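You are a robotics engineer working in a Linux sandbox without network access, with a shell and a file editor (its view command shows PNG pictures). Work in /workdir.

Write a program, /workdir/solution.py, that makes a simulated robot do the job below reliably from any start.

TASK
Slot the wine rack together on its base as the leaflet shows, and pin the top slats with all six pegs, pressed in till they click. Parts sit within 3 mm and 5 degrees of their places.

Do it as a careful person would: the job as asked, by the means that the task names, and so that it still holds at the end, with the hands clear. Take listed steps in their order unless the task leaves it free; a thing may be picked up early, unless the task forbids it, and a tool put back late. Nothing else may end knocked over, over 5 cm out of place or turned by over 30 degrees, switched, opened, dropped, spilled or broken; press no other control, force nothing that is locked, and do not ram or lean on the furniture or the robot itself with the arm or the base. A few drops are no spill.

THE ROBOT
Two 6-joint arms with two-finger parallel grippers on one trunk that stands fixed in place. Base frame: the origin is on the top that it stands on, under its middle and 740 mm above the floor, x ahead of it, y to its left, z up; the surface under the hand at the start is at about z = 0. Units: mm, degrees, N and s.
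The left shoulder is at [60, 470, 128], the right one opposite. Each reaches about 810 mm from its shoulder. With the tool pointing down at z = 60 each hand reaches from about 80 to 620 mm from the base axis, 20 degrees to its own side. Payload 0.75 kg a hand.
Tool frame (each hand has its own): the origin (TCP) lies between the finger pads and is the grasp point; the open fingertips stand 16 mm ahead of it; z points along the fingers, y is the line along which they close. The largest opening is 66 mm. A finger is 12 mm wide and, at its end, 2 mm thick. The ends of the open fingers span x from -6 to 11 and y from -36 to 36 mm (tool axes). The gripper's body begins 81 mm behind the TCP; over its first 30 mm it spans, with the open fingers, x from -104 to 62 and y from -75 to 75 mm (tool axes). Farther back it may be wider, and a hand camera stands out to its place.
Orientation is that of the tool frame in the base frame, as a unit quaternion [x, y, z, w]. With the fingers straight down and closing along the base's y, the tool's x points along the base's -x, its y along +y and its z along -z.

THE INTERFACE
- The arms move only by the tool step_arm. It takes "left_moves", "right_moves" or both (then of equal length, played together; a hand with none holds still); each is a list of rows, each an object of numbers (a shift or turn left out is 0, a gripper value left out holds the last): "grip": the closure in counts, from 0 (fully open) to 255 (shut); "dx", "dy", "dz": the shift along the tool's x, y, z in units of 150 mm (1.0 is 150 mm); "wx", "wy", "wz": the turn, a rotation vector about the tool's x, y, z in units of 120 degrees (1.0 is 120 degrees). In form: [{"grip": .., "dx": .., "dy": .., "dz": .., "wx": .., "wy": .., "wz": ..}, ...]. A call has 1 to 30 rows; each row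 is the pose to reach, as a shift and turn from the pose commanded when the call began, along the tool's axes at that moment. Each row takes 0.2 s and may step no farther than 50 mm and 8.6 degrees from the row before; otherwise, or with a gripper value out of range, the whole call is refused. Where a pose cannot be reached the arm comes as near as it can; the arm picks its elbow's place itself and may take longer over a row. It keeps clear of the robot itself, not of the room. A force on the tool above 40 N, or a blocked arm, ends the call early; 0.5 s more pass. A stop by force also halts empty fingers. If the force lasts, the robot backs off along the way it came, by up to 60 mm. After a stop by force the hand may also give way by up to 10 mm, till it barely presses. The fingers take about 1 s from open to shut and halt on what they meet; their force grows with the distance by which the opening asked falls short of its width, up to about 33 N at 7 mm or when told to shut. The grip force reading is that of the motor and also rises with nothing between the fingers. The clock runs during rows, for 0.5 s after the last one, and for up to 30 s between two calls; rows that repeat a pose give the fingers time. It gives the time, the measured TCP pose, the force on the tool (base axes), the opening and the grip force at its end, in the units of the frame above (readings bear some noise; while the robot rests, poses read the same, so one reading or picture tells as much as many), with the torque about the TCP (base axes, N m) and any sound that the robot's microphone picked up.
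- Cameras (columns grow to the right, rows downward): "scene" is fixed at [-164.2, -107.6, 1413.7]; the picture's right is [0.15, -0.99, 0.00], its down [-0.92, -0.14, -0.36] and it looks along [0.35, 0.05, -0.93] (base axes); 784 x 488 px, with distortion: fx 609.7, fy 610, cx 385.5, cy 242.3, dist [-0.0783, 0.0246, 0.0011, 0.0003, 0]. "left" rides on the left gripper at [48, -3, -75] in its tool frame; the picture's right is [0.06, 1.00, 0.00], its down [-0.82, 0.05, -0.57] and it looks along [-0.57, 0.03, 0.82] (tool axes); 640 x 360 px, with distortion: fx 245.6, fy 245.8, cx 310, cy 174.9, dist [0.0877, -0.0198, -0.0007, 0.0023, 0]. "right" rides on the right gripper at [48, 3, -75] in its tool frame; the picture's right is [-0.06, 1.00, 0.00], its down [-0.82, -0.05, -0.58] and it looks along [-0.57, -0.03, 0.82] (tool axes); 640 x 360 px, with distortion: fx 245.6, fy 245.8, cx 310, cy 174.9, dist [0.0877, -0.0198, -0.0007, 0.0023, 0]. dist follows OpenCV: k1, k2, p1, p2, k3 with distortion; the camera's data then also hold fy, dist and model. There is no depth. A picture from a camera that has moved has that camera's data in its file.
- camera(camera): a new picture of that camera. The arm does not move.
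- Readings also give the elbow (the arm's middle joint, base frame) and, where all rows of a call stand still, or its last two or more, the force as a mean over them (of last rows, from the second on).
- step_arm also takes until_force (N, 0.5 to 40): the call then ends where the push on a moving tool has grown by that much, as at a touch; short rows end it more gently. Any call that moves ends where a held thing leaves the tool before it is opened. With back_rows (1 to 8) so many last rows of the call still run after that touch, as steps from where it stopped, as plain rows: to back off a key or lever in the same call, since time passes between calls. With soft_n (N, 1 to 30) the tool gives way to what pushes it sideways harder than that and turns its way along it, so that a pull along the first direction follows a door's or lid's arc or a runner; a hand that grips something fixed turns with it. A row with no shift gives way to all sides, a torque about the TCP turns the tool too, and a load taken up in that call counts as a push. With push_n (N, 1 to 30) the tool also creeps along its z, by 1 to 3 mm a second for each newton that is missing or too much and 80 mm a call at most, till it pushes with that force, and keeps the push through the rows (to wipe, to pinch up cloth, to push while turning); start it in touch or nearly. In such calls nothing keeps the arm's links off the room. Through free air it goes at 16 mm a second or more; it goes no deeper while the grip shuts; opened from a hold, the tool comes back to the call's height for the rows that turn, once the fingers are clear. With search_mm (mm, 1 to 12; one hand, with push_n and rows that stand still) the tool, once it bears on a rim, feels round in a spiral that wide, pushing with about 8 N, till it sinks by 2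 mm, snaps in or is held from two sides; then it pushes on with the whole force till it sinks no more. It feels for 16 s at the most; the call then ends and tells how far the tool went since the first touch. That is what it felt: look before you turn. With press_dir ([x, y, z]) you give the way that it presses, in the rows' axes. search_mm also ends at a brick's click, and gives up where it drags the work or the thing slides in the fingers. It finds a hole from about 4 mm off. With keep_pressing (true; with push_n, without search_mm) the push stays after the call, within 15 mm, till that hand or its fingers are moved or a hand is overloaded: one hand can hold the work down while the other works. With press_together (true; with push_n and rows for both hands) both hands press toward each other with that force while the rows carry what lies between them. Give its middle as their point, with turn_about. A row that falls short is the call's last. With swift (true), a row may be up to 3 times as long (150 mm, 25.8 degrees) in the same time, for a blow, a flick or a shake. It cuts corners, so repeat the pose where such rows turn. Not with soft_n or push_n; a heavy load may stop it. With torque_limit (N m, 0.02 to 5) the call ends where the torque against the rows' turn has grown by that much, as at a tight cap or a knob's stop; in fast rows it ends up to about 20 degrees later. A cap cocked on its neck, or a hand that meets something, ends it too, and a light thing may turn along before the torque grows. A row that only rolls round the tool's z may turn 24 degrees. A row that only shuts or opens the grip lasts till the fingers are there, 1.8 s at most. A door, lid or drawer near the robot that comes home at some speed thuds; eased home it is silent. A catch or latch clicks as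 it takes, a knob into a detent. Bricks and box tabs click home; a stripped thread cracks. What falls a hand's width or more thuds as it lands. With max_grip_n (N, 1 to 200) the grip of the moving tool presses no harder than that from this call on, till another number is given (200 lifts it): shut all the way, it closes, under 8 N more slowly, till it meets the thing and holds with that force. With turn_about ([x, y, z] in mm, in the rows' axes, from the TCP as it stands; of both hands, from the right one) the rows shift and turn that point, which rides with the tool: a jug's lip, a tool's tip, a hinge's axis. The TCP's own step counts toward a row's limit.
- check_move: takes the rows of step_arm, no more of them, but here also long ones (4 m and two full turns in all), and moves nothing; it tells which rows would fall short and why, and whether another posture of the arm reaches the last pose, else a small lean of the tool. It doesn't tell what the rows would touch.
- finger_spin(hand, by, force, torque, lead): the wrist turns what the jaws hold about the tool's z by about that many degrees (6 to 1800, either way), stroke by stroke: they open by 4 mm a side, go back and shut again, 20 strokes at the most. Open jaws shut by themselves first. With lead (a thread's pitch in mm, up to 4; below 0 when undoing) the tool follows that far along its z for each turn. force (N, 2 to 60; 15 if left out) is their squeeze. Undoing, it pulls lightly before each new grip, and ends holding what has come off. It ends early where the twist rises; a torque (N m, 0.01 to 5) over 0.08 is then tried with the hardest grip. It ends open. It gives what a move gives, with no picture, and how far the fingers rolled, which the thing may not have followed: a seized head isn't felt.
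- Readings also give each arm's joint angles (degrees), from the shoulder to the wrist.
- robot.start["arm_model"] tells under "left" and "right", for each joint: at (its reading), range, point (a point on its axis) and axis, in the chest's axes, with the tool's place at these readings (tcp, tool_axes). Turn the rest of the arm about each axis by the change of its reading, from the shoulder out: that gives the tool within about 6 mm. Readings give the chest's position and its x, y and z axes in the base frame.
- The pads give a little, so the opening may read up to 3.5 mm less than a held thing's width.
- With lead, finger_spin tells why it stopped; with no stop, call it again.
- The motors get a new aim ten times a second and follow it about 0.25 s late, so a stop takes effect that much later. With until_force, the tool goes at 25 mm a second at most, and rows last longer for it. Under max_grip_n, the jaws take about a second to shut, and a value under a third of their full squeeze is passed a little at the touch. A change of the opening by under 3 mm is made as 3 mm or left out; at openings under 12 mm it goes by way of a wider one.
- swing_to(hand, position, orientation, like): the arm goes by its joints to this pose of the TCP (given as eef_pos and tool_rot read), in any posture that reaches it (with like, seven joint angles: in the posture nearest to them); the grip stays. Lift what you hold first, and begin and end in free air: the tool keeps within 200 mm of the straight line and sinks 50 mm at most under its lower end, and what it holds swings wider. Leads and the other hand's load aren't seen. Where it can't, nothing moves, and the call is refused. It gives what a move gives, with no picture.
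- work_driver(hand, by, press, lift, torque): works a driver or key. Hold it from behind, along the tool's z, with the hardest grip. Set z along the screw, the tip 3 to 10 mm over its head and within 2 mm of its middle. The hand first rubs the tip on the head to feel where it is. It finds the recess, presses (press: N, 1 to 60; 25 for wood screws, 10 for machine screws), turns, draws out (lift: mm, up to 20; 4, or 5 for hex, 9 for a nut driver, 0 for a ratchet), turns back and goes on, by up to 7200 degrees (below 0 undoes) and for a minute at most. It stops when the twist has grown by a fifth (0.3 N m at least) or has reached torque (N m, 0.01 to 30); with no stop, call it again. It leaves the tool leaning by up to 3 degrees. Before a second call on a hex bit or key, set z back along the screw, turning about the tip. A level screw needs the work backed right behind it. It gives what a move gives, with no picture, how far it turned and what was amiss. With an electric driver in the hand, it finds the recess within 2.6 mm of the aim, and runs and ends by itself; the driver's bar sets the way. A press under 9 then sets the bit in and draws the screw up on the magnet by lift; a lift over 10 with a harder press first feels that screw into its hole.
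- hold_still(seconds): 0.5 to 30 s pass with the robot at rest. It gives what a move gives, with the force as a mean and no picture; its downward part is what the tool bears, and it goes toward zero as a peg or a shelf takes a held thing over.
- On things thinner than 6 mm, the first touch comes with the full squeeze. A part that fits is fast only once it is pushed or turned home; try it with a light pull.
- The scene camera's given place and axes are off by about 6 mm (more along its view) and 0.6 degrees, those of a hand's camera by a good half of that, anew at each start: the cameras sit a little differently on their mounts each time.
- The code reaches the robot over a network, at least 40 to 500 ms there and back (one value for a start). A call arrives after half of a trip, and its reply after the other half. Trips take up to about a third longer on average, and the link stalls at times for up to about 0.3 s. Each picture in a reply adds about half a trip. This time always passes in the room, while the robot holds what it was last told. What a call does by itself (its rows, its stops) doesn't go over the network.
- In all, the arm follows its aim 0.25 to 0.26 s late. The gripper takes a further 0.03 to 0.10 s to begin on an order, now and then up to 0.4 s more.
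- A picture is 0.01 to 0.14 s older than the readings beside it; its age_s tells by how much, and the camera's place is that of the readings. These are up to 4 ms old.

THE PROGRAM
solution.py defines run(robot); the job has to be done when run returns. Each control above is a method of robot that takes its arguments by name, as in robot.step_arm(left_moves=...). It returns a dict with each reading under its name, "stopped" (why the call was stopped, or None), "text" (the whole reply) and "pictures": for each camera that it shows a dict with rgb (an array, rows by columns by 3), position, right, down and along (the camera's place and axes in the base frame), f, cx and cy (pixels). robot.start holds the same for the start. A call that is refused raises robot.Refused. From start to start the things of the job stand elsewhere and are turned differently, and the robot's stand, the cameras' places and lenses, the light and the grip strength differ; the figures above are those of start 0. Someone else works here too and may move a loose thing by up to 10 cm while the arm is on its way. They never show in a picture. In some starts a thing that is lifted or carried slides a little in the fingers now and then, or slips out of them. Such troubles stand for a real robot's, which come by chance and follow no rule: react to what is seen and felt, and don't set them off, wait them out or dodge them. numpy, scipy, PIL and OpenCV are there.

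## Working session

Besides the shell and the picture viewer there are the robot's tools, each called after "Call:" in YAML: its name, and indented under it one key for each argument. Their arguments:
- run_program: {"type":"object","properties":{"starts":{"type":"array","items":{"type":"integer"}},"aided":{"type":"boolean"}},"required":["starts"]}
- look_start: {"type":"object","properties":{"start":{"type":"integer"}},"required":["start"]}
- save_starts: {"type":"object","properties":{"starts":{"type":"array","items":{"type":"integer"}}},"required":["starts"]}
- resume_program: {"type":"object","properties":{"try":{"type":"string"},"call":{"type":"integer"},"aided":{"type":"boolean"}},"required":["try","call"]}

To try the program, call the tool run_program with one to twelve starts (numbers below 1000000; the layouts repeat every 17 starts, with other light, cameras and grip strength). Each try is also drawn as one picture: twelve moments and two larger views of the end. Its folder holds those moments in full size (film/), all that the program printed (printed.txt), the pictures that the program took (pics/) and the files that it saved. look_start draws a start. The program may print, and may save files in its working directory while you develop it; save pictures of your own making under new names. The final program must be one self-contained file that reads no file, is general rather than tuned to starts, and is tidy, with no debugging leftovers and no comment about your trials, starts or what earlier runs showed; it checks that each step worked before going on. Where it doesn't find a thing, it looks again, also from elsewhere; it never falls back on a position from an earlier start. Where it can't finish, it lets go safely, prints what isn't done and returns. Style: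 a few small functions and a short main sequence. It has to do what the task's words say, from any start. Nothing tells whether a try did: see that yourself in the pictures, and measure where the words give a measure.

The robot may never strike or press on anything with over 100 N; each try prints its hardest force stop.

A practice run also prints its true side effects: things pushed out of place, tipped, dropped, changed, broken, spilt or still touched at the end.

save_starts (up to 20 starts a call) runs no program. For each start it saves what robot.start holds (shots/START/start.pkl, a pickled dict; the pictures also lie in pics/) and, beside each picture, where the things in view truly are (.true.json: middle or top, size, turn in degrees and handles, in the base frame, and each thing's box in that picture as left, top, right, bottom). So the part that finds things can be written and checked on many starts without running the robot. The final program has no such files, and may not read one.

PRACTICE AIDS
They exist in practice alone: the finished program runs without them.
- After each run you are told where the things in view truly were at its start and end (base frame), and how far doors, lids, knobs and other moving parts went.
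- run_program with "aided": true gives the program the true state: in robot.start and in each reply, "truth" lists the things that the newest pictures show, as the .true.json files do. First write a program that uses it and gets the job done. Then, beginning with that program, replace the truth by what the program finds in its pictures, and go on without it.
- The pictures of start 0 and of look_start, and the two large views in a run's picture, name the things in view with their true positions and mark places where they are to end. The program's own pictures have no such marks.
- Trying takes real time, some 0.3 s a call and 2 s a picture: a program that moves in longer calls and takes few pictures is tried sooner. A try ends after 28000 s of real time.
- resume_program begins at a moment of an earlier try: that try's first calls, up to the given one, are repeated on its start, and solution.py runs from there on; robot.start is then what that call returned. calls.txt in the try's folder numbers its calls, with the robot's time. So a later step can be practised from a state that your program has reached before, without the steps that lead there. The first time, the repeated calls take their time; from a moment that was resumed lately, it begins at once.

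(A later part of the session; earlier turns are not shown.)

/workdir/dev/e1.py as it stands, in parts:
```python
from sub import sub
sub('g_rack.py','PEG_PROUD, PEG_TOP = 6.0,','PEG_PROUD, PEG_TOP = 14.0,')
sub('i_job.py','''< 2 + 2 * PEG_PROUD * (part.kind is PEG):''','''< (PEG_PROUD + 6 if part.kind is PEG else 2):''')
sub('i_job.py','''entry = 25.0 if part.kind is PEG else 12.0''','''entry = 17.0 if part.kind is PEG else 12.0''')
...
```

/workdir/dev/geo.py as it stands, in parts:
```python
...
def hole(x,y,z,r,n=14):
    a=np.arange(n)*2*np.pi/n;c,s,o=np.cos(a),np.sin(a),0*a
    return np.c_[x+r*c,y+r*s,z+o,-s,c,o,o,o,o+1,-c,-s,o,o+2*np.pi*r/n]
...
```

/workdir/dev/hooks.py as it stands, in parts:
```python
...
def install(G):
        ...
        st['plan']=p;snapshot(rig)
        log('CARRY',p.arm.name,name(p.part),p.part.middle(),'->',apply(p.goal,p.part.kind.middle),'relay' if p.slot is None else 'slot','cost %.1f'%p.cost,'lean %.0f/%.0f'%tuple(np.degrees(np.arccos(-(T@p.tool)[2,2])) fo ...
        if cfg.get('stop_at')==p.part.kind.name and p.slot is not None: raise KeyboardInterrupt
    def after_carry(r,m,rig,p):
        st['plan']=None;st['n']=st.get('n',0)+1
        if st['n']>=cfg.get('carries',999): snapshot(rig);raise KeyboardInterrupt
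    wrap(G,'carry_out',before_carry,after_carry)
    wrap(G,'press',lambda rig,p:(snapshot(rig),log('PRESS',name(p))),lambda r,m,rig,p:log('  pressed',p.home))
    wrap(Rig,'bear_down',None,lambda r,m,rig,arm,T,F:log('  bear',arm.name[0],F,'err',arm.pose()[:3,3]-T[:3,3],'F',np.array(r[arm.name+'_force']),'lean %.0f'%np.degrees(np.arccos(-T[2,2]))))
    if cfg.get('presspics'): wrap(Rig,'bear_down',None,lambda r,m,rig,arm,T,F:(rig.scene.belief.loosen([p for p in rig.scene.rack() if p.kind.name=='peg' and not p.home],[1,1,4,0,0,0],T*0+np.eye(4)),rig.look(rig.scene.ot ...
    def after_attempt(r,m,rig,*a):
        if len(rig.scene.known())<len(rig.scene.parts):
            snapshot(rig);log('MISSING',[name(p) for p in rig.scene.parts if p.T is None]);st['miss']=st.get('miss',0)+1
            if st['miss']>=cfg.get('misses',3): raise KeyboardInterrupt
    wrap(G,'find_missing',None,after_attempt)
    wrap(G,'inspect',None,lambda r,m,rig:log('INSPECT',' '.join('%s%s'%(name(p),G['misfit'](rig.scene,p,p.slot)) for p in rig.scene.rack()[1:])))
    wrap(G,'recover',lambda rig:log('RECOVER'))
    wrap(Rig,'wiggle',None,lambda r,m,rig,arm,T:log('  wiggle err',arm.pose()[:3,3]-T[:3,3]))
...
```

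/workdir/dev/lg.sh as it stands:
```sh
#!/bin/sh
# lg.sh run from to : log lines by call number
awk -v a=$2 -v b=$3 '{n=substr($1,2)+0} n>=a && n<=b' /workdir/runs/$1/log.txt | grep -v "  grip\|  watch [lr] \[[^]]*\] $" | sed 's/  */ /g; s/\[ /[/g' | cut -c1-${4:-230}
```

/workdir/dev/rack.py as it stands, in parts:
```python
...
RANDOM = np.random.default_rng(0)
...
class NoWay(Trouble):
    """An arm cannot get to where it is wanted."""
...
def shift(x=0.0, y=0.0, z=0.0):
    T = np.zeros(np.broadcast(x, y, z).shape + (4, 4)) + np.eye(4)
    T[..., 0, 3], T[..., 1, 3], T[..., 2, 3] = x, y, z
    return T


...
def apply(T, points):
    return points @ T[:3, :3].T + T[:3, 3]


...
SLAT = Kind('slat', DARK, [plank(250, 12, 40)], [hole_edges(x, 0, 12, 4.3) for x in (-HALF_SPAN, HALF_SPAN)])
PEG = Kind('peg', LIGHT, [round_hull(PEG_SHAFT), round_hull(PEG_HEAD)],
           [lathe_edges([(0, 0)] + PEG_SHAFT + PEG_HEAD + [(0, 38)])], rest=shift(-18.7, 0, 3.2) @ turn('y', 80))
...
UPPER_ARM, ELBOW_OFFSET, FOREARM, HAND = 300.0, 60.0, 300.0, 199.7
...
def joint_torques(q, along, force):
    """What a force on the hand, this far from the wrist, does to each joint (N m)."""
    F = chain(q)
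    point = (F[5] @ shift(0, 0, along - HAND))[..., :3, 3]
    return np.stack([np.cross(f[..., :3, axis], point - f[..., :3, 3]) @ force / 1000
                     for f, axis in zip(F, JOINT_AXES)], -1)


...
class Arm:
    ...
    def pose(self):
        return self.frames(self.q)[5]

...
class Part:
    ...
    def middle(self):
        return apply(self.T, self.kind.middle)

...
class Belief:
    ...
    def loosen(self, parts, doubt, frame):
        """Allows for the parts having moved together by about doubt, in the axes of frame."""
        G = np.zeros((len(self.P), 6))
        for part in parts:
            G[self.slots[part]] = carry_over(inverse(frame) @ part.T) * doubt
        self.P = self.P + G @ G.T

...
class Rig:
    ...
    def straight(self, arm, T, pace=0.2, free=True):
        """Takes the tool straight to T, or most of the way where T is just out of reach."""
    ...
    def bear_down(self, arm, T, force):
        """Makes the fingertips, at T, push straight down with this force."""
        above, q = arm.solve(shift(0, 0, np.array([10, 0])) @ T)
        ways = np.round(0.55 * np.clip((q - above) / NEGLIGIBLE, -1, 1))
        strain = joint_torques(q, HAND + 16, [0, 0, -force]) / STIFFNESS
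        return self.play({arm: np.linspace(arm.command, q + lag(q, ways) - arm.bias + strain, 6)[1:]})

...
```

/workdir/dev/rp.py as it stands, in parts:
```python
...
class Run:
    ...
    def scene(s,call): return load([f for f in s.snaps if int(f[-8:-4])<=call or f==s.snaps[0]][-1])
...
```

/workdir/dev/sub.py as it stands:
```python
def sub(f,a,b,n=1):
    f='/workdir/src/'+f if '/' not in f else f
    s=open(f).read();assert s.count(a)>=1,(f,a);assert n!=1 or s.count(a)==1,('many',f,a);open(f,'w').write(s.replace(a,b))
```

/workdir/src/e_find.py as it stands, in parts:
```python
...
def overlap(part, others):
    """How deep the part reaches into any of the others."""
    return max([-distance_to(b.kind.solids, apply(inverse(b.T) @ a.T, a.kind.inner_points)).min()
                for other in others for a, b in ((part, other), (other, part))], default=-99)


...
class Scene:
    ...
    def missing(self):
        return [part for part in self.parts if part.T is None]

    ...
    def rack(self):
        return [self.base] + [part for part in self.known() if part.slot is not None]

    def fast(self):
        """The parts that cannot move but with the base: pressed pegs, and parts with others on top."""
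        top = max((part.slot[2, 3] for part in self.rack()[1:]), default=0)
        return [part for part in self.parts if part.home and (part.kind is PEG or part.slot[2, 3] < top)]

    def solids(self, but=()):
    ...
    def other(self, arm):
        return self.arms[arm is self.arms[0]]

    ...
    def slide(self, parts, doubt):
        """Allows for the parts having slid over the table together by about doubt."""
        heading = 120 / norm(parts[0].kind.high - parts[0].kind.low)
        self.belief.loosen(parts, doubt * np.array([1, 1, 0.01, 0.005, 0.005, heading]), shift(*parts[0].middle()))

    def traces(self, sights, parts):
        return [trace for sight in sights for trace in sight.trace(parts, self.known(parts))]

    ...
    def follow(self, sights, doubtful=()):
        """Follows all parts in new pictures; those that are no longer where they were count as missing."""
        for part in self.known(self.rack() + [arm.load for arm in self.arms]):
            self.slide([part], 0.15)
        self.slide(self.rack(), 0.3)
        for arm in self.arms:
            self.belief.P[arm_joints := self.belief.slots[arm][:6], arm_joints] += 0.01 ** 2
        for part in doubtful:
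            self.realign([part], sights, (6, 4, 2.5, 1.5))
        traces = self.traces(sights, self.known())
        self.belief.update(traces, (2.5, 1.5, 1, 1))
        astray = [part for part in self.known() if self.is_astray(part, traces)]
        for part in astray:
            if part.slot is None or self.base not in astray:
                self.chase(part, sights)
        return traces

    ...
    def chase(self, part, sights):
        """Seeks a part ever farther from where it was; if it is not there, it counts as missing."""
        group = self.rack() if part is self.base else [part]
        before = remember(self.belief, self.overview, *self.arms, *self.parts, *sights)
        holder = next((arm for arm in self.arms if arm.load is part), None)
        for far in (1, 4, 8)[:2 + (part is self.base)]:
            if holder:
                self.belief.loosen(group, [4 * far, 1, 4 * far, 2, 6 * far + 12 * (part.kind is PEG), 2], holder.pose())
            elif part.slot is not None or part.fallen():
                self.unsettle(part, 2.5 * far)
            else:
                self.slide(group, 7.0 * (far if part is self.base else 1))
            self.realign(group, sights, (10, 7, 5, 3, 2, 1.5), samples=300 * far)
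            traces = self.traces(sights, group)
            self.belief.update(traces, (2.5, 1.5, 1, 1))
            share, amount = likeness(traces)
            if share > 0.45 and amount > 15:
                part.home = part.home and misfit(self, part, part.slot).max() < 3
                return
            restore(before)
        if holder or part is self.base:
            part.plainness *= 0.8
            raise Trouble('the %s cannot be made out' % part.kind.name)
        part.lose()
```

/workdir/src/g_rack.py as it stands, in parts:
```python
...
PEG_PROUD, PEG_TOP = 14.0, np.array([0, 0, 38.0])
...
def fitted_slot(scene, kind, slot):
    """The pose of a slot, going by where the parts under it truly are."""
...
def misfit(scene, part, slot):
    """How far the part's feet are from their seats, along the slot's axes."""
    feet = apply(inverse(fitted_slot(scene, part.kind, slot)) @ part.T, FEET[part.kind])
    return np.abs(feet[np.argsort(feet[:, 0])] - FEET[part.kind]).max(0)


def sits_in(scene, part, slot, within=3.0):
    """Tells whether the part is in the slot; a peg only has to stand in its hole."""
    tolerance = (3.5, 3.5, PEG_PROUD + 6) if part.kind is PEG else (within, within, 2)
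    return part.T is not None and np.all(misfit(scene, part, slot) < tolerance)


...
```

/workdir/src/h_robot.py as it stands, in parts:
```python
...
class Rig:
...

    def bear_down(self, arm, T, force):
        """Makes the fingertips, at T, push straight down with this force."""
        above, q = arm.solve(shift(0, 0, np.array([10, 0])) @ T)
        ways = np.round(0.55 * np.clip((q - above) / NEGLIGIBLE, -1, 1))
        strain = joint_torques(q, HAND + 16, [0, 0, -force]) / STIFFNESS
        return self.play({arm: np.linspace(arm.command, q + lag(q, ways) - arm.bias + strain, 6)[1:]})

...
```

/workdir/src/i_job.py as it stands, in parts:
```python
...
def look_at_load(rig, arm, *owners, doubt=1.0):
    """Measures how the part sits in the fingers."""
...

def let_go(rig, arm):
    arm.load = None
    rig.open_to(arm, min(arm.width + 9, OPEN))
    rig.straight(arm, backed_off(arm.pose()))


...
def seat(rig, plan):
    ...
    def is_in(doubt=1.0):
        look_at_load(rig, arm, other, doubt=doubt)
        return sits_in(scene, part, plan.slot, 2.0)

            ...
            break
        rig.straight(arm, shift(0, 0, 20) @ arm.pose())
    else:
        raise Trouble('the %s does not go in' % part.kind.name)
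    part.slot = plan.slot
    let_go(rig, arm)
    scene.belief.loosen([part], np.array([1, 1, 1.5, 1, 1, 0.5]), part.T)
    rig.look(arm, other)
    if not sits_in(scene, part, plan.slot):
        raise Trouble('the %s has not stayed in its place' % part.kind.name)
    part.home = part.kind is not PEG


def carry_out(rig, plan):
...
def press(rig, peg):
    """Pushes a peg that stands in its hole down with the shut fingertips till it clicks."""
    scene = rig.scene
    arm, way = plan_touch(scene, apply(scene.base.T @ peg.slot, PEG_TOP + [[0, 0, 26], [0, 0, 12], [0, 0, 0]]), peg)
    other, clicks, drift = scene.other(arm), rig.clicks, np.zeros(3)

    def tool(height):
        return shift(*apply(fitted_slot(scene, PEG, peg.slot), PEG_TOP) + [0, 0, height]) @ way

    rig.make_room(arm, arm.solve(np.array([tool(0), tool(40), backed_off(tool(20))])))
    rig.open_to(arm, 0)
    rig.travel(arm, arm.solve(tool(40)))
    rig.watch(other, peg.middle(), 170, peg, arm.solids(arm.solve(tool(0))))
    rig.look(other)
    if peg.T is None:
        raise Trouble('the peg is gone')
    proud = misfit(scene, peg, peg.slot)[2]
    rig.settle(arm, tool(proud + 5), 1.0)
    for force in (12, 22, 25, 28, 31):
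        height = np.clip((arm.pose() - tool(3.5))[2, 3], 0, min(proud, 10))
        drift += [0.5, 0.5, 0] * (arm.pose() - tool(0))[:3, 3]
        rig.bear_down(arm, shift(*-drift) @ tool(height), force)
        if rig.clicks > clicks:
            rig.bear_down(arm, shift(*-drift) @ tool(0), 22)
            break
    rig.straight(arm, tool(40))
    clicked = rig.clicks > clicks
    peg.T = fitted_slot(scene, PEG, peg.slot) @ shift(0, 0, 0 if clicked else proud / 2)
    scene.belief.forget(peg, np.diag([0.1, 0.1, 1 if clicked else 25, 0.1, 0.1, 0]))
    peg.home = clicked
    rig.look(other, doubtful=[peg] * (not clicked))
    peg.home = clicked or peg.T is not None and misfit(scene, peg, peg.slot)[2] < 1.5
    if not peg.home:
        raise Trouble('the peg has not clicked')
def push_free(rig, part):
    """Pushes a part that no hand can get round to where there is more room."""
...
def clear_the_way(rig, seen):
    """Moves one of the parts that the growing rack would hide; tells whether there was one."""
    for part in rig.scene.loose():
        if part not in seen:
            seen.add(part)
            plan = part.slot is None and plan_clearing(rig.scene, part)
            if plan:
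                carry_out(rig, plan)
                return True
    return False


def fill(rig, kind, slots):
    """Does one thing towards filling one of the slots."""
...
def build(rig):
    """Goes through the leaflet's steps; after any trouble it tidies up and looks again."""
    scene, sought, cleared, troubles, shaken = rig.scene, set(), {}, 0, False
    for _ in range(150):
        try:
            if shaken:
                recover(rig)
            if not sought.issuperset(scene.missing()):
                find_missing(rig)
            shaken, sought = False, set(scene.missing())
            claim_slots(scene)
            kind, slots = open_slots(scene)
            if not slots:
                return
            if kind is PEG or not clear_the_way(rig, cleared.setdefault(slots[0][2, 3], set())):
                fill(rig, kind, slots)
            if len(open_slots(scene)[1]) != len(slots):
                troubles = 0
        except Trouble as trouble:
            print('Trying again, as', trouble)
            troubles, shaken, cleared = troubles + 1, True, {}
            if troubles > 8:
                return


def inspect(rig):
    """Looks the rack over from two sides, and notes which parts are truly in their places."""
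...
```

```bash
cd /workdir/dev; ./lg.sh 028_start75 150 193 400 | grep -v travel | sed 's/\(look [^|]*|\).*\(inhand.*\)/\1 \2/' | cut -c1-170; cat > t42.py <<'E'
import glob,re,sys,numpy as np
np.set_printoptions(precision=1,suppress=True,linewidth=200)
D={}
for f in sorted(sum((glob.glob('/workdir/runs/%s_*/log.txt'%b) for b in sys.argv[1:]),[])):
    k=None;last=None
    for l in open(f):
        if 'CARRY' in l or 'PRESS' in l:
            if k and last is not None: D.setdefault(k,[]).append(last)
            k=l.split()[4][0] if 'CARRY' in l else None;last=None
        m=re.search(r'feet \[([^\]]*)\]',l)
        if m and 'inhand' not in l: last=np.abs(np.array(m[1].split(),float).reshape(-1,3)).max(0)
for k,v in D.items(): print(k,len(v),np.percentile(v,[50,90,97,100],axis=0).T.tolist() and np.percentile(v,[50,90,97,100],axis=0).T.round(1).tolist())
E
python3 t42.py 028 022
```

```text
[152 289s] look l:0.72 r:0.74 | inhand [-1.3 0.3 0.1 1.1 -0.3 0.1]
[153 292s] straight l d [1.2 -1.8 -40.6] err [0.4 0.1 0.2] [-0.1 -0.2 -0.1] F [-0.3 -1.2 0.1] 
[155 292s] look l:0.76 r:0.78 | inhand [-1.6 0.3 0.3 1. -0.3 0.1] ; feet [-0.1 0.1 15.9 -0.1 -0.2 16.2]
[156 294s] straight l d [-0.2 -0.1 -4.1] err [0.6 0.1 -2. ] [0.1 0.1 0.1] F [-0.1 0.2 1.2] 
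[157 296s] straight l d [-0.6 -0.1 2. ] err [-0.2 0.5 -1. ] [0.1 -0. -0.2] F [0.5 -1. -3.5] 
[158 298s] straight l d [0.2 -0.5 -12.5] err [1.2 -0.1 7.4] [0. 0.5 -0.1] F [-4.3 3.1 14.2] CONTACT
[160 298s] look l:0.71 r:0.75 | inhand [-1.7 -0.3 0.4 1. -0.7 1. ] ; feet [-0.5 -0.4 5.9 -0.5 -1.4 5.7]
[161 303s] wiggle err [-0.4 0.4 0.3]
[162 304s] straight l d [0.4 -0.4 -1.7] err [0. 0.1 1.4] [-0.1 0.3 0. ] F [-3.3 6.4 0.2] CONTACT
[164 304s] look l:0.70 r:0.74 | inhand [-1.1 -0.7 0.6 1.8 -1.4 1.7] ; feet [-0.3 -1.8 -0.4 -0.3 -2.3 0.4]
[165 307s] straight l d [0. 0. 20.] err [-0.9 0.4 -0.3] [0. -0. -0.4] F [-0.1 0.9 -4.4] 
[167 307s] look l:0.77 r:0.75 | inhand [-0.9 -0.4 0.2 1.9 -1.6 1.6] ; feet [0.4 -2.4 19.5 0.4 -2.2 20.7]
[168 309s] straight l d [0. -1.7 -4.1] err [-0.7 0.8 -0.6] [0. -0.4 -0. ] F [1.2 -1.4 0.6] 
[170 309s] look l:0.76 r:0.75 | inhand [-1. -0.2 0.3 1.8 -1.7 1.4] ; feet [1.1 -0.7 14.7 1. -0.5 15.7]
[171 311s] straight l d [0.7 -0.6 -3.2] err [0.4 -0.2 0.3] [-0.1 -0. 0.2] F [1.2 -0.7 1.2] 
[172 313s] straight l d [-0.4 0.2 -13.8] err [1.5 -1.1 8.4] [-0.5 1. 0.3] F [-4.4 3.3 15.7] CONTACT
[174 313s] look l:0.72 r:0.76 | inhand [-0.9 -0.5 0.2 1.6 -2.7 1.5] ; feet [-0.8 1.5 7.1 -0.9 0.3 7.1]
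[175 318s] wiggle err [1.2 1.2 1.9]
[176 320s] straight l d [-1.2 -1.2 -4.5] err [1.7 0.9 3.8] [-0.1 0.5 0.3] F [-0.3 4.3 7. ] CONTACT
[178 320s] look l:0.74 r:0.72 | inhand [-0.2 -0.9 -0.1 1.8 -6. 1.8] ; feet [0.1 -1.8 -0. -0. -2.4 5.6]
[179 323s] straight l d [0. 0. 20.] err [0.1 1.7 -2.8] [0.6 -0. -0.1] F [0.2 -0.5 -4.3] 
[181 323s] look l:0.76 r:0.74 | inhand [0.3 -0.5 -0.5 1.8 -5.9 1.7] ; feet [-0.2 -4. 17.9 -0.3 -3.5 23.3]
[182 325s] straight l d [-1.9 -3.2 -4.7] err [0.7 -0.3 0.5] [-0.4 0.1 0.2] F [0.1 0.1 0.3] 
[184 325s] look l:0.78 r:0.74 | inhand [-0.2 -0.4 0.1 1.7 -6.1 1.6] ; feet [-0.4 0.8 15.6 -0.4 0.2 15.8]
[185 327s] straight l d [-0.5 0.3 -3.7] err [-0.2 -0.4 0.8] [-0. -0.1 0. ] F [0.9 0.3 0.4] 
[186 329s] straight l d [0.2 0.4 -14.3] err [1.1 -1. 8.3] [-0.4 0.7 -0.1] F [-3.6 1.5 14.5] CONTACT
[188 329s] look l:0.75 r:0.73 | inhand [-0.1 -0.4 -0.1 1.5 -6.7 1.5] ; feet [-0.8 1.4 7.1 -0.8 1.1 6.9]
[189 334s] wiggle err [1.2 1.5 1.6]
[190 336s] straight l d [-1.2 -1.5 -4.2] err [0.9 0.9 1.9] [0.2 0.2 0.3] F [-0.2 1.3 4.5] CONTACT
[192 336s] look l:0.75 r:0.74 | inhand [0.4 -0.4 -0.2 2. -7.9 1.6] ; feet [-0.2 -2. -0.3 -0.2 -1.7 1.7]
[193 338s] straight l d [0. 0. 20.] err [0.6 0.8 -1. ] [0.3 -0. -0.3] F [-0.3 1. -4.4] 
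[193 338s] PRINT Trying again, as the notched board does not go in
[193 338s] RECOVER
r 92 [[0.2, 0.5, 0.7, 0.8], [0.3, 0.6, 0.9, 1.0], [0.3, 0.4, 0.6, 0.7]]
n 47 [[0.2, 0.6, 0.7, 0.7], [0.6, 1.0, 1.2, 1.6], [0.2, 0.4, 0.5, 0.5]]
d 43 [[0.2, 0.5, 0.5, 0.6], [0.7, 1.0, 1.1, 1.3], [0.2, 0.4, 0.5, 0.6]]
s 69 [[0.6, 2.5, 2.9, 39.1], [0.4, 0.7, 1.7, 2.9], [0.3, 38.7, 39.1, 41.7]]
p 109 [[0.5, 1.2, 1.7, 2.4], [0.3, 0.6, 1.0, 1.5], [16.5, 17.8, 18.2, 18.4]]
```

```bash
cd /workdir/dev; cat > t42.py <<'E'
import glob,re,sys,numpy as np
for f in sorted(sum((glob.glob('/workdir/runs/%s_*/log.txt'%b) for b in sys.argv[1:]),[])):
    k=None;last=[];out=[]
    for l in open(f):
        if 'CARRY' in l or 'PRESS' in l:
            if k=='s' and len(last)>2: out.append('%s %5.1f %5.1f %5.1f n%d'%(lean,last[-3][0],last[-2][0],last[-1][0],len(last)))
            k=l.split()[4][0] if 'CARRY' in l else None;last=[]
            if k: lean=re.search(r'lean (\S+)',l)[1].split('/')[1]
        m=re.search(r'feet \[([^\]]*)\]',l)
        if m: last.append(np.array(m[1].split(),float))
    print(f.split('/')[3][-2:],' | '.join(out))
E
python3 t42.py 028 022
```

```text
47 
48 10   0.1  -1.3  -1.2 n5 | 20  -0.9   0.3   0.6 n4 | 20  -0.4  -0.9  -0.8 n4
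49 30  -1.0  -0.2  -0.2 n4 | 40   0.8   0.3   0.4 n4 | 40  -0.9   0.4   0.7 n4
50 20  -0.3   0.6   0.6 n4 | 30  -0.3   0.3   0.4 n4 | 30   0.2  -0.2  -0.5 n4
52 
53 20  -1.0   0.0   0.0 n4 | 20  -0.6  -0.4  -0.3 n4 | 40  -1.3  -0.6  -0.6 n4
55 20   0.6  -0.0   0.0 n4 | 30   0.3   1.1   0.4 n4 | 30   1.1  -1.0  -1.1 n5
56 20  -0.2   0.0   0.1 n4 | 30   0.3   1.4   1.6 n4 | 20  -0.1  -0.6  -0.8 n4
57 20   0.3   0.6   0.5 n4
58 20  -0.8  -1.0  -0.8 n4 | 30  -0.4  -1.2 -32.5 n4 | 30   0.2   0.7   2.1 n4 | 30  -0.5  -0.4   1.4 n4 | 20  -1.1  -0.5   1.2 n5 | 30   0.0  -0.7   1.1 n4
59 10  -1.0  -0.5  -0.6 n4 | 20  -0.2  -0.2  -0.2 n4 | 20  -0.3  -0.1  -0.0 n4
60 
61 30  -0.5   0.7  -0.2 n3 | 40   0.3   0.2   0.2 n3 | 30   0.4   0.1   0.0 n3
62 20   0.2  -0.2  -0.0 n3 | 20  -0.2  -1.6  -1.5 n3 | 30  -0.9  -0.5  -0.3 n3
63 10   0.3   0.4   0.5 n3 | 30  -0.6   0.9   0.8 n3 | 30  -1.4  -1.5  -1.1 n4
64 20  -0.4  -1.7  -1.5 n4 | 30   1.4  -0.5  -0.2 n3 | 40   0.6   0.8  -0.1 n3
65 10  -1.0  -0.3  -0.3 n3 | 20   0.3  -0.7  -0.6 n3 | 10  -1.5  -1.5  -1.2 n3
66 40   0.5   0.7   0.9 n3 | 40   2.7   0.8  -2.5 n4 | 40   0.1   0.4   0.5 n3
67 30  -0.7  -1.4  -0.6 n3 | 30  -0.4  -0.2   0.4 n3 | 30   0.4  -1.1  -0.4 n3
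73 20  -0.4  -0.8   0.0 n3 | 30   0.1   0.2   0.7 n3 | 20  -0.7  -0.6  -0.3 n3 | 20  -0.3  -1.1  -0.5 n4 | 30  -0.1   0.4  -0.8 n8
74 20   0.6  -0.7  -1.0 n3 | 30   0.2  -0.7  -0.9 n3 | 30  -0.2   0.7   0.7 n3
75 30  -0.3  -1.2  -0.7 n3 | 30   0.3  -0.1   0.5 n3 | 40  -1.0   0.2   0.1 n3
76 10  -0.8  -0.8  -0.7 n3 | 20   0.0   0.3  -0.4 n3 | 10  -0.2   1.0   0.9 n3
77 20  -0.3  -1.3  -1.3 n3 | 30  -0.9  -0.5  -0.5 n3 | 40   0.4   0.3   0.1 n3
```

```bash
cd /workdir; ./e <<'E'
from sub import sub
sub('i_job.py', """    other, clicks, drift = scene.other(arm), rig.clicks, np.zeros(3)

    def tool(height):
        return shift(*apply(fitted_slot(scene, PEG, peg.slot), PEG_TOP) + [0, 0, height]) @ way
""", """    other, clicks = scene.other(arm), rig.clicks

    def tool(height, along=0.0):
        return shift(*apply(fitted_slot(scene, PEG, peg.slot), PEG_TOP + [along, 0, height])) @ way

    def height():
        return (arm.pose() - tool(0))[2, 3]
""")
sub('i_job.py', """    for force in (12, 22, 25, 28, 31):
        height = np.clip((arm.pose() - tool(3.5))[2, 3], 0, min(proud, 10))
        drift += [0.5, 0.5, 0] * (arm.pose() - tool(0))[:3, 3]
        rig.bear_down(arm, shift(*-drift) @ tool(height), force)
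        if rig.clicks > clicks:
            rig.bear_down(arm, shift(*-drift) @ tool(0), 22)
            break
""", """    for along in (0, 4, -4, 7, -7, 10, -10, 0):  # a tip that has missed the lower hole is rocked into it
        rig.bear_down(arm, tool(min(proud, 10), along), 12)
        if height() < PEG_PROUD - 2.2:
            break
    for force in (22, 25, 28, 31):
        rig.bear_down(arm, tool(np.clip(height() - 3.5, 0, min(proud, 10))), force)
        if rig.clicks > clicks:
            rig.bear_down(arm, tool(0), 22)
            break
""")
sub('g_rack.py', '''def sits_in(scene, part, slot, within=3.0):
    """Tells whether the part is in the slot; a peg only has to stand in its hole."""
    tolerance = (3.5, 3.5, PEG_PROUD + 6) if part.kind is PEG else (within, within, 2)
''', '''def sits_in(scene, part, slot):
    """Tells whether the part is in the slot. A slat's holes have to line up; a peg only has to stand in its hole."""
    tolerance = {SLAT: (1.9, 2.5, 1.8), PEG: (3.5, 3.5, PEG_PROUD + 6)}.get(part.kind, (3.5, 3.5, 2))
''')
sub('i_job.py', "sits_in(scene, part, plan.slot, 2.0)", "sits_in(scene, part, plan.slot)")
sub('i_job.py', """        look_at_load(rig, arm, other, doubt=doubt)
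""", """        scene.jiggle(3 * doubt)
        look_at_load(rig, arm, other, doubt=doubt)
""")
sub('i_job.py', """def let_go(rig, arm):
    arm.load = None
""", """def let_go(rig, arm):
    \"\"\"Takes the strain out of the arm, so that it does not spring aside, then opens and backs off.\"\"\"
    rig.straight(arm, arm.pose(), free=False)
    arm.load = None
""")
sub('e_find.py', """    def traces(self, sights, parts):""", """    def jiggle(self, doubt):
        \"\"\"Allows for the play in the rack's joints: planks tip sideways, slats slide along.\"\"\"
        for part in self.rack()[1:]:
            play = (0.3, 0.05, 0.03, 0.05, 0.01, 0.02) if part.kind is SLAT else (0.05, 0.05, 0.02, 0.12, 0.01, 0.02)
            self.belief.loosen([part], doubt * np.array(play), part.T)

    def traces(self, sights, parts):""")
sub('e_find.py', """        self.slide(self.rack(), 0.3)
""", """        self.slide(self.rack(), 0.3)
        self.jiggle(1.0)
""")
sub('e_find.py', """        \"\"\"The parts that cannot move but with the base: pressed pegs, and parts with others on top.\"\"\"
        top = max((part.slot[2, 3] for part in self.rack()[1:]), default=0)
        return [part for part in self.parts if part.home and (part.kind is PEG or part.slot[2, 3] < top)]
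""", """        \"\"\"The parts that cannot move but with the base: those with others on top, pressed pegs and their slats.\"\"\"
        top = max((part.slot[2, 3] for part in self.rack()[1:]), default=0)
        pinned = [part.slot[1, 3] for part in self.parts if part.home and part.kind is PEG]
        return [part for part in self.parts if part.home
                and (part.slot[1, 3] in pinned if part.kind in (SLAT, PEG) else part.slot[2, 3] < top)]
""")
sub('e_find.py', "part.home = part.home and misfit(self, part, part.slot).max() < 3", "part.home = part.home and (part in self.fast() or sits_in(self, part, part.slot))")
sub('i_job.py', """    if plan:
        carry_out(rig, plan)
    else:
        push_free(rig, RANDOM.choice(parts))
""", """    if plan:
        return carry_out(rig, plan)
    on_table = [part for part in parts if overlap(part, [rig.scene.base]) < -1 and part.middle()[2] < 45]
    if not on_table:
        raise NoWay('no hand can get at the %s' % kind.name)
    push_free(rig, RANDOM.choice(on_table))
""")
sub('i_job.py', """            shaken, sought = False, set(scene.missing())
""", """            if any(not part.home and part.kind is not PEG for part in scene.rack()[1:]):
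                inspect(rig)
            shaken, sought = False, set(scene.missing())
""")
E
grep -n "def inspect" -A 12 src/i_job.py
```

```text
338:def inspect(rig):
339-    """Looks the rack over from two sides, and notes which parts are truly in their places."""
340-    scene = rig.scene
341-    for arm in rig.arms:
342-        rig.watch(arm, apply(scene.base.T, np.array([0, 0, 200.0])), 280)
343-    for part in scene.rack()[1:]:
344-        scene.belief.loosen([part], np.array([1, 1, 1.5, 0.3, 0.3, 0.3]), part.T)
345-    rig.look(*rig.arms)
346-    for part in scene.rack()[1:]:
347-        part.home &= misfit(scene, part, part.slot).max() < 3
348-
349-
350-def leave(rig):
```

```bash
cd /workdir; ./e <<'E'
from sub import sub
sub('e_find.py', "part.home = part.home and (part in self.fast() or sits_in(self, part, part.slot))", "part.home = part.home and (part in self.fast() or misfit(self, part, part.slot).max() < 3)")
sub('i_job.py', """    for part in scene.rack()[1:]:
        part.home &= misfit(scene, part, part.slot).max() < 3
""", """    for part in scene.rack()[1:]:
        if part.home or part.kind is not PEG:
            part.home = misfit(scene, part, part.slot).max() < 3
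            part.slot = part.slot if part.home else None
""")
sub('i_job.py', """    if not sits_in(scene, part, plan.slot):
        raise""", """    if not sits_in(scene, part, plan.slot):
        part.slot = None
        raise""")
E
ls runs/028_start66/snap | tr '\n' ' '; echo; ls runs/028_start63/snap | tr '\n' ' '; echo '{"overlays":false,"resume":"/workdir/runs/028_start66/snap/0471.pkl","carries":1}' > dev/cfg.json
```

```text
0040.pkl 0054.pkl 0079.pkl 0106.pkl 0134.pkl 0151.pkl 0184.pkl 0210.pkl 0237.pkl 0270.pkl 0301.pkl 0328.pkl 0363.pkl 0382.pkl 0408.pkl 0435.pkl 0447.pkl 0471.pkl 0495.pkl 0509.pkl 0535.pkl 0547.pkl 0573.pkl 0589.pkl 0621.pkl 0635.pkl 0652.pkl 0680.pkl 
0040.pkl 0057.pkl 0071.pkl 0087.pkl 0104.pkl 0129.pkl 0154.pkl 0179.pkl 0210.pkl 0236.pkl 0261.pkl 0291.pkl 0312.pkl 0341.pkl 0367.pkl 0391.pkl 0422.pkl 0452.pkl 0466.pkl 0493.pkl 0507.pkl 0534.pkl 0555.pkl 0574.pkl 0586.pkl 0612.pkl 0627.pkl 0655.pkl 0671.pkl 0695.pkl 
```

Call:
resume_program:
  try: "028_start66"
  call: 471

```text
start 66: the program ran to its end; ended at 908 s after 69 calls; force stops 0; side effects: none; picture: runs/029_start66/film.png
truly, at the start (base frame, mm): wine rack base middle [436.0, -13.0, 18.0], turned 101.0 degrees; scalloped rail middle [240.0, 201.0, 28.0], turned -87.0 degrees; scalloped rail middle [310.0, 308.0, 28.0], turned 95.0 degrees; notched side board middle [245.0, -255.0, 38.0], turned -89.0 degrees; notched side board middle [304.0, -258.0, 38.0], turned -91.0 degrees; scalloped rail middle [147.0, 207.0, 28.0], turned 73.0 degrees; scalloped rail middle [378.0, 290.0, 28.0], turned -90.0 degrees; drilled side board middle [339.0, -249.0, 38.0], turned -89.0 degrees; drilled side board middle [388.0, -250.0, 38.0], turned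 -87.0 degrees; top slat middle [78.0, -176.0, 6.0], turned 99.0 degrees; top slat middle [478.0, 301.0, 6.0], turned 85.0 degrees; top slat middle [244.0, -501.0, 6.0], turned 72.0 degrees; oak peg middle [594.0, -97.0, 6.0], turned 5.0 degrees; oak peg middle [259.0, -44.0, 6.0], turned -16.0 degrees; oak peg middle [385.0, -418.0, 6.0], turned -21.0 degrees; oak peg middle [568.0, -385.0, 6.0], turned -124.0 degrees
truly, at the end (base frame, mm): wine rack base middle [436.0, -13.0, 18.0], turned 101.0 degrees; scalloped rail middle [493.0, -3.0, 48.0], turned 101.0 degrees; scalloped rail middle [379.0, -25.0, 148.0], turned -80.0 degrees; notched side board middle [455.0, -117.0, 98.0], turned -170.0 degrees; notched side board middle [417.0, 89.0, 98.0], turned 11.0 degrees; scalloped rail middle [493.0, -3.0, 148.0], turned 100.0 degrees; scalloped rail middle [379.0, -24.0, 48.0], turned -79.0 degrees; drilled side board middle [454.0, -117.0, 198.0], turned -169.0 degrees; drilled side board middle [417.0, 89.0, 198.0], turned -169.0 degrees; top slat middle [490.0, -4.0, 239.0], turned 100.0 degrees; top slat middle [381.0, -25.0, 239.0], turned 100.0 degrees; top slat middle [435.0, -14.0, 239.0], turned 100.0 degrees; oak peg middle [399.0, -128.0, 238.0], turned -81.0 degrees; oak peg middle [259.0, -44.0, 6.0], turned -16.0 degrees; oak peg middle [385.0, -418.0, 6.0], turned -21.0 degrees; oak peg middle [454.0, -117.0, 239.0], turned -126.0 degrees
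[494] Trying again, as the peg has not clicked
calls 540 clock 907.5 cpu 5
home d2 n3 d4 n5 r6 r7 r8 r9 s10 s11 s12 p14 p16
```

```bash
cd /workdir; dev/lg.sh 029_start66 471 545 220 | grep -v travel
```

```text
[473 0s] PRESS p16
[479 813s] look l:0.87 | 
[480 815s] straight r d [0.2 -0.4 -21.8] err [1.2 0.4 0.7] [-0. -0.1 0.1] F [6. 5.1 4.3] 
[481 816s] straight r d [-1.2 -0.4 -0.7] err [1.1 0.3 -0.1] [0.1 -0.1 0.1] F [6.9 4.6 4.1] 
[482 817s] straight r d [-1.1 -0.3 0.1] err [-0.1 -0.6 -0.1] [0.1 -0.1 0.1] F [5.3 4.1 3.2] 
[483 819s] bear r 12 err [-2.1 -2.4 2.6] F [4. 2.9 12.1] lean 30
[484 821s] bear r 12 err [-1.8 -5.5 2.6] F [3.6 1.1 12. ] lean 30
[485 822s] bear r 12 err [-4.1 -1.2 2.2] F [3.9 4. 13.4] lean 30
[486 824s] bear r 12 err [-4.1 -8. 2.9] F [-4.2 -4.1 2.3] lean 30
[487 826s] bear r 12 err [-5.3 0.3 1.9] F [2.2 3.5 13.4] lean 30
[488 827s] bear r 12 err [-3.6 -8.2 -0.3] F [-4.2 -4.7 -0.3] lean 30
[489 829s] bear r 22 err [-4.5 -2.3 -0.3] F [1.4 2.5 17. ] lean 30
[490 830s] bear r 25 err [-4.9 -3.1 3.3] F [4.4 3.6 26.2] lean 30
[491 832s] bear r 28 err [-5.5 -3.1 2.9] F [2.9 3.9 26.3] lean 30
[492 834s] bear r 31 err [-5.7 -4. -0.2] F [2. 2.9 20.9] lean 30
[493 836s] straight r d [5.7 4. 38.7] err [-0.4 -0.8 0.7] [-0.1 0.1 0.1] F [-5. -4.1 -4.5] 
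[494 836s] look l:0.89 | p16 [-1.2 -0.9 -4.3] 0.83/26
[494 836s] PRINT Trying again, as the peg has not clicked
[494 836s] RECOVER
[502 847s] look s:0.78 l:0.80 r:0.80 | 
[502 847s] PRESS p16
[507 858s] look l:0.85 | 
[508 860s] straight r d [1.5 -1. -34.2] err [0.9 -0.1 0.4] [0.2 -0. 0. ] F [5.9 5.2 3.1] 
[509 862s] bear r 12 err [-0.9 -1.9 -1.1] F [6.2 3.6 12.4] lean 30
[510 864s] TEXT ['heard: snap']
[510 864s] bear r 22 err [-2.3 -4.2 -1.1] F [8.3 6. 19.2] lean 30
[511 865s] bear r 22 err [-2.4 -4.3 -1.1] F [8.2 5.2 18.9] lean 30
[512 867s] straight r d [2.4 4.3 41.1] err [-0. -0.2 -0.2] [-0.2 0.1 0.2] F [-4.9 -3.9 -4.2] 
[513 867s] look l:0.84 | 
[513 867s] pressed True
[513 867s] CARRY right p15 [581.7 -282.4 6.5] -> [510.6 -107.6 251.6] slot cost 2.9 lean 15/65 at [-10.5 0. 33.9] cpu 3
[518 877s] look r:0.83 s:0.77 | 
[519 878s] straight r d [-1.6 1.3 -0.9] err [0.2 0.5 -0.9] [-0.1 0.1 -0.2] F [4.2 2. -1.6] 
[520 880s] straight r d [9.6 -0.1 -47.3] err [0.9 -0.1 2.9] [-0.1 -0.2 0.2] F [0. 0.1 1.1] CONTACT
[521 882s] straight r d [-0.9 0.1 -3.4] err [-0. 0.1 0.1] [0. -0.1 0.2] F [1.2 0.4 2.5] CONTACT
[523 885s] straight r d [0. 0. 55.] err [-0.5 0.4 -2.4] [-0.2 0.2 0.2] F [-0.3 -0.1 -2.9] 
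[528 896s] look r:0.73 l:0.81 | p1 [0. -0.9 0. ] 0.45/11 ; p15 [0.4 1. -0.4] 0.70/87 ; inhand [-0.5 0.2 0.9 1.2 -1.1 -1.9] ; feet [0.9 -0.1 42.9]
[529 898s] straight r d [-0.1 -1. -9.2] err [0.3 -0.3 -0.3] [-0.1 -0.2 -0. ] F [7.4 3.3 1.1] 
[531 898s] look r:0.77 l:0.84 | p15 [-0.2 0. 0. ] 0.73/86 ; inhand [-0.6 0.1 0.8 1.4 -0.8 -1.6] ; feet [-0.2 -0.1 33.7]
[532 900s] straight r d [-0.2 0.2 -3.7] err [0.1 0.2 -0.5] [-0.1 0. 0.2] F [4.4 1. 1.2] 
[533 902s] straight r d [-0.1 -0.2 -17. ] err [-0.2 -0. 4.5] [-0.3 0.6 -0.1] F [1.7 0. 5.4] CONTACT
[535 902s] look r:0.75 l:0.80 | s10 [-0.2 0.8 -0.1] 0.80/151 ; p15 [-0.1 -0.1 0.2] 0.61/71 ; inhand [-0.3 0.5 0.8 3.5 -1.3 -2.3] ; feet [-0. -0.1 17.3]
[536 904s] straight r d [0. 0. 0.] err [0. -0.2 -0.1] [0.1 -0. 0.1] F [0. 0. -0.9] CONTACT
[538 908s] straight r d [-3.8 -34.7 27.1] err [0.6 -0.6 0.2] [-0.1 0.2 0.3] F [3.8 2. -0.2] 
[540 908s] look r:0.78 l:0.84 | feet [-0.2 -0.2 17.2]
```

```bash
cd /workdir; ./e <<'E'
from sub import sub
sub('h_robot.py', '''    def bear_down(self, arm, T, force):
        """Makes the fingertips, at T, push straight down with this force."""''', '''    def bear_down(self, arm, T, force, sideways=0):
        """Makes the fingertips, at T, push down with this force, and with another one sideways."""''')
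sub('h_robot.py', "joint_torques(q, HAND + 16, [0, 0, -force])", "joint_torques(q, HAND + 16, np.array([0, 0, -force]) + sideways)")
sub('i_job.py', """    def tool(height, along=0.0):
        return shift(*apply(fitted_slot(scene, PEG, peg.slot), PEG_TOP + [along, 0, height])) @ way
""", """    def tool(height):
        return shift(*apply(fitted_slot(scene, PEG, peg.slot), PEG_TOP + [0, 0, height])) @ way
""")
sub('i_job.py', """    for along in (0, 4, -4, 7, -7, 10, -10, 0):  # a tip that has missed the lower hole is rocked into it
        rig.bear_down(arm, tool(min(proud, 10), along), 12)
""", """    for along in (0, 5, -5, 8, -8, 11, -11):  # a tip that has missed the lower hole is rocked into it
        rig.bear_down(arm, tool(min(proud, 10)), 12, along * scene.base.T[:3, 0])
""")
E
sed -i 's/lambda r,m,rig,arm,T,F:log(/lambda r,m,rig,arm,T,F,side=0:log(/; s/lambda r,m,rig,arm,T,F:(rig/lambda r,m,rig,arm,T,F,side=0:(rig/' dev/hooks.py
echo '{"overlays":false,"resume":"/workdir/runs/028_start66/snap/0471.pkl","stop_at":"peg"}' > dev/cfg.json
```

```text
(no output)
```

Call:
resume_program:
  try: "028_start66"
  call: 471

```text
start 66: the program ran to its end; ended at 1192 s after 205 calls; force stops 0; side effects: none; picture: runs/030_start66/film.png
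truly, at the start (base frame, mm): wine rack base middle [436.0, -13.0, 18.0], turned 101.0 degrees; scalloped rail middle [240.0, 201.0, 28.0], turned -87.0 degrees; scalloped rail middle [310.0, 308.0, 28.0], turned 95.0 degrees; notched side board middle [245.0, -255.0, 38.0], turned -89.0 degrees; notched side board middle [304.0, -258.0, 38.0], turned -91.0 degrees; scalloped rail middle [147.0, 207.0, 28.0], turned 73.0 degrees; scalloped rail middle [378.0, 290.0, 28.0], turned -90.0 degrees; drilled side board middle [339.0, -249.0, 38.0], turned -89.0 degrees; drilled side board middle [388.0, -250.0, 38.0], turned -87.0 degrees; top slat middle [78.0, -176.0, 6.0], turned 99.0 degrees; top slat middle [478.0, 301.0, 6.0], turned 85.0 degrees; top slat middle [244.0, -501.0, 6.0], turned 72.0 degrees; oak peg middle [594.0, -97.0, 6.0], turned 5.0 degrees; oak peg middle [259.0, -44.0, 6.0], turned -16.0 degrees; oak peg middle [385.0, -418.0, 6.0], turned -21.0 degrees; oak peg middle [568.0, -385.0, 6.0], turned -124.0 degrees
truly, at the end (base frame, mm): wine rack base middle [436.0, -13.0, 18.0], turned 101.0 degrees; scalloped rail middle [493.0, -3.0, 48.0], turned 101.0 degrees; scalloped rail middle [379.0, -24.0, 148.0], turned -79.0 degrees; notched side board middle [455.0, -117.0, 98.0], turned -170.0 degrees; notched side board middle [417.0, 89.0, 98.0], turned 11.0 degrees; scalloped rail middle [493.0, -3.0, 148.0], turned 101.0 degrees; scalloped rail middle [379.0, -24.0, 48.0], turned -79.0 degrees; drilled side board middle [456.0, -117.0, 198.0], turned -169.0 degrees; drilled side board middle [417.0, 90.0, 198.0], turned -169.0 degrees; top slat middle [491.0, -3.0, 239.0], turned 101.0 degrees; top slat middle [381.0, -25.0, 239.0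], turned 101.0 degrees; top slat middle [436.0, -14.0, 239.0], turned 101.0 degrees; oak peg middle [401.0, -127.0, 238.0], turned -81.0 degrees; oak peg middle [259.0, -44.0, 6.0], turned -16.0 degrees; oak peg middle [385.0, -418.0, 6.0], turned -21.0 degrees; oak peg middle [456.0, -117.0, 252.0], turned -154.0 degrees
[496] Trying again, as the peg has not clicked
[517] Trying again, as the peg has not clicked
[539] Trying again, as the peg has not clicked
calls 676 clock 1191.4 cpu 34
home d2 n3 d4 n5 r6 r7 r8 r9 s10 s11 s12 p14
```

```bash
cd /workdir; dev/lg.sh 030_start66 471 545 220 | grep -v travel
```

```text
[473 0s] PRESS p16
[479 813s] look l:0.89 | 
[480 815s] straight r d [0. -0.6 -21.7] err [1.4 0.1 0.2] [0.1 -0. 0.1] F [6. 5.4 3.5] 
[481 816s] straight r d [-1.4 -0.1 -0.2] err [0.3 1. -0.1] [-0.1 -0.1 0.1] F [3.1 2.6 -0.2] 
[482 817s] straight r d [-0.3 -1. 0.1] err [-0. -1.3 -0. ] [0.1 -0.1 0.1] F [3.6 4.1 2.5] 
[483 818s] straight r d [0. 1.3 0. ] err [-0.8 0.3 0.9] [-0.2 -0. -0. ] F [-5.4 -3.8 -4.3] 
[484 820s] bear r 12 err [-2.3 -1. 2.6] F [3.8 2.9 12.8] lean 30
[485 822s] bear r 12 err [-3.2 -0.3 2.5] F [5.3 3.3 13.7] lean 30
[486 823s] bear r 12 err [-2.9 -3.6 2.4] F [2.1 3.9 13. ] lean 30
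[487 825s] bear r 12 err [-5.5 0.7 2.8] F [2.8 0.7 10.6] lean 30
[488 827s] bear r 12 err [-2.1 -5.4 2.2] F [2.4 3.1 12.7] lean 30
[489 828s] bear r 12 err [-7.8 2. 2.7] F [-0.9 -2.3 5.6] lean 30
[490 830s] bear r 12 err [-1.1 -7.2 2.8] F [-3. 1. 9.8] lean 30
[491 832s] bear r 22 err [-6.1 -2.6 2.2] F [1.1 2.2 22. ] lean 30
[492 833s] bear r 25 err [-6.8 -3.2 2.8] F [-3.5 -1.5 20.5] lean 30
[493 835s] bear r 28 err [-6.9 -3.2 3.2] F [-0.6 -0.3 27.4] lean 30
[494 836s] bear r 31 err [-6.8 -3.5 3.2] F [-3.3 -0.7 29.9] lean 30
[495 838s] straight r d [6.8 3.5 29.7] err [0.1 -1.3 -1.6] [-0.2 0. 0.3] F [-5.9 -4.1 -3.9] 
[496 838s] look l:0.68 | b0 [0.8 0.1 -0. ] 0.00/0 ; n3 [1.2 0.2 -0. ] 0.00/0 ; d4 [1.2 0.2 -0. ] 0.63/29 ; r6 [0.8 0.3 -0. ] 0.00/0 ; r7 [0.9 -0.1 -0. ] 0.00/0 ; r8 [0.9 -0.1 0. ] 0.00/0 ; r9 [0.8 0.3 -0. ] 0.00/0 ; s10 
[496 838s] PRINT Trying again, as the peg has not clicked
[496 838s] RECOVER
[504 850s] look s:0.78 l:0.83 r:0.81 | 
[504 850s] PRESS p16
[509 862s] look l:0.72 | p16 [0.3 0.1 0.1] 0.37/43
[510 864s] straight r d [1.7 -0. -21.1] err [-0.1 -0.2 0.2] [0.4 0.2 -0.1] F [6.4 4.9 3.6] 
[511 865s] bear r 12 err [-1. -1. 1.4] F [5.1 4.3 12.9] lean 30
[512 867s] bear r 22 err [-1.9 -2.5 2.9] F [3.7 3.5 20.5] lean 30
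[513 869s] bear r 25 err [-2.6 -2.8 3. ] F [2.7 2.7 22.4] lean 30
[514 870s] bear r 28 err [-2.8 -2.9 3.3] F [5.4 3.5 29.2] lean 30
[515 872s] bear r 31 err [-3.2 -3.8 3.4] F [0.5 -0.6 28.1] lean 30
[516 874s] straight r d [3.2 3.8 30. ] err [0.5 0.1 -0.6] [-0.2 -0. 0. ] F [-5.1 -5. -3.8] 
[517 874s] look l:0.80 | p16 [-2.5 0.4 6.9] 0.34/43
[517 874s] PRINT Trying again, as the peg has not clicked
[517 874s] RECOVER
[525 886s] look s:0.79 l:0.81 r:0.79 | 
[525 886s] PRESS p16
[530 897s] look l:0.85 | p16 [-0.3 -0.1 0. ] 0.36/34
[531 899s] straight r d [0.5 -0.9 -20.8] err [0.3 1.1 0.5] [0.1 0.2 -0.2] F [6.2 5.7 3.6] 
[532 900s] straight r d [-0.3 -1.1 -0.5] err [-0.7 -0.3 0.1] [-0.2 -0. 0. ] F [5.9 4.9 3.3] 
[533 902s] bear r 12 err [-1.9 -1.2 1.1] F [5.5 5.2 12.6] lean 30
[534 904s] bear r 22 err [-2.5 -2.9 2.8] F [5.8 4.9 22.3] lean 30
[535 905s] bear r 25 err [-2.9 -3.4 3.1] F [3.6 1.8 23.5] lean 30
[536 907s] bear r 28 err [-3. -3.9 3.3] F [5.8 3.7 29.6] lean 30
[537 908s] bear r 31 err [-3. -4.5 3.4] F [1.8 -1.1 29.5] lean 30
[538 910s] straight r d [3. 4.5 30.2] err [-0.7 0. -0.4] [-0.2 -0.1 0.3] F [-5.3 -4.8 -4.8] 
[539 910s] look l:0.70 | s10 [-0.2 -0.5 -0. ] 0.36/74 ; p16 [-2.3 0.8 8.3] 0.39/35
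[539 910s] PRINT Trying again, as the peg has not clicked
[539 910s] RECOVER
```

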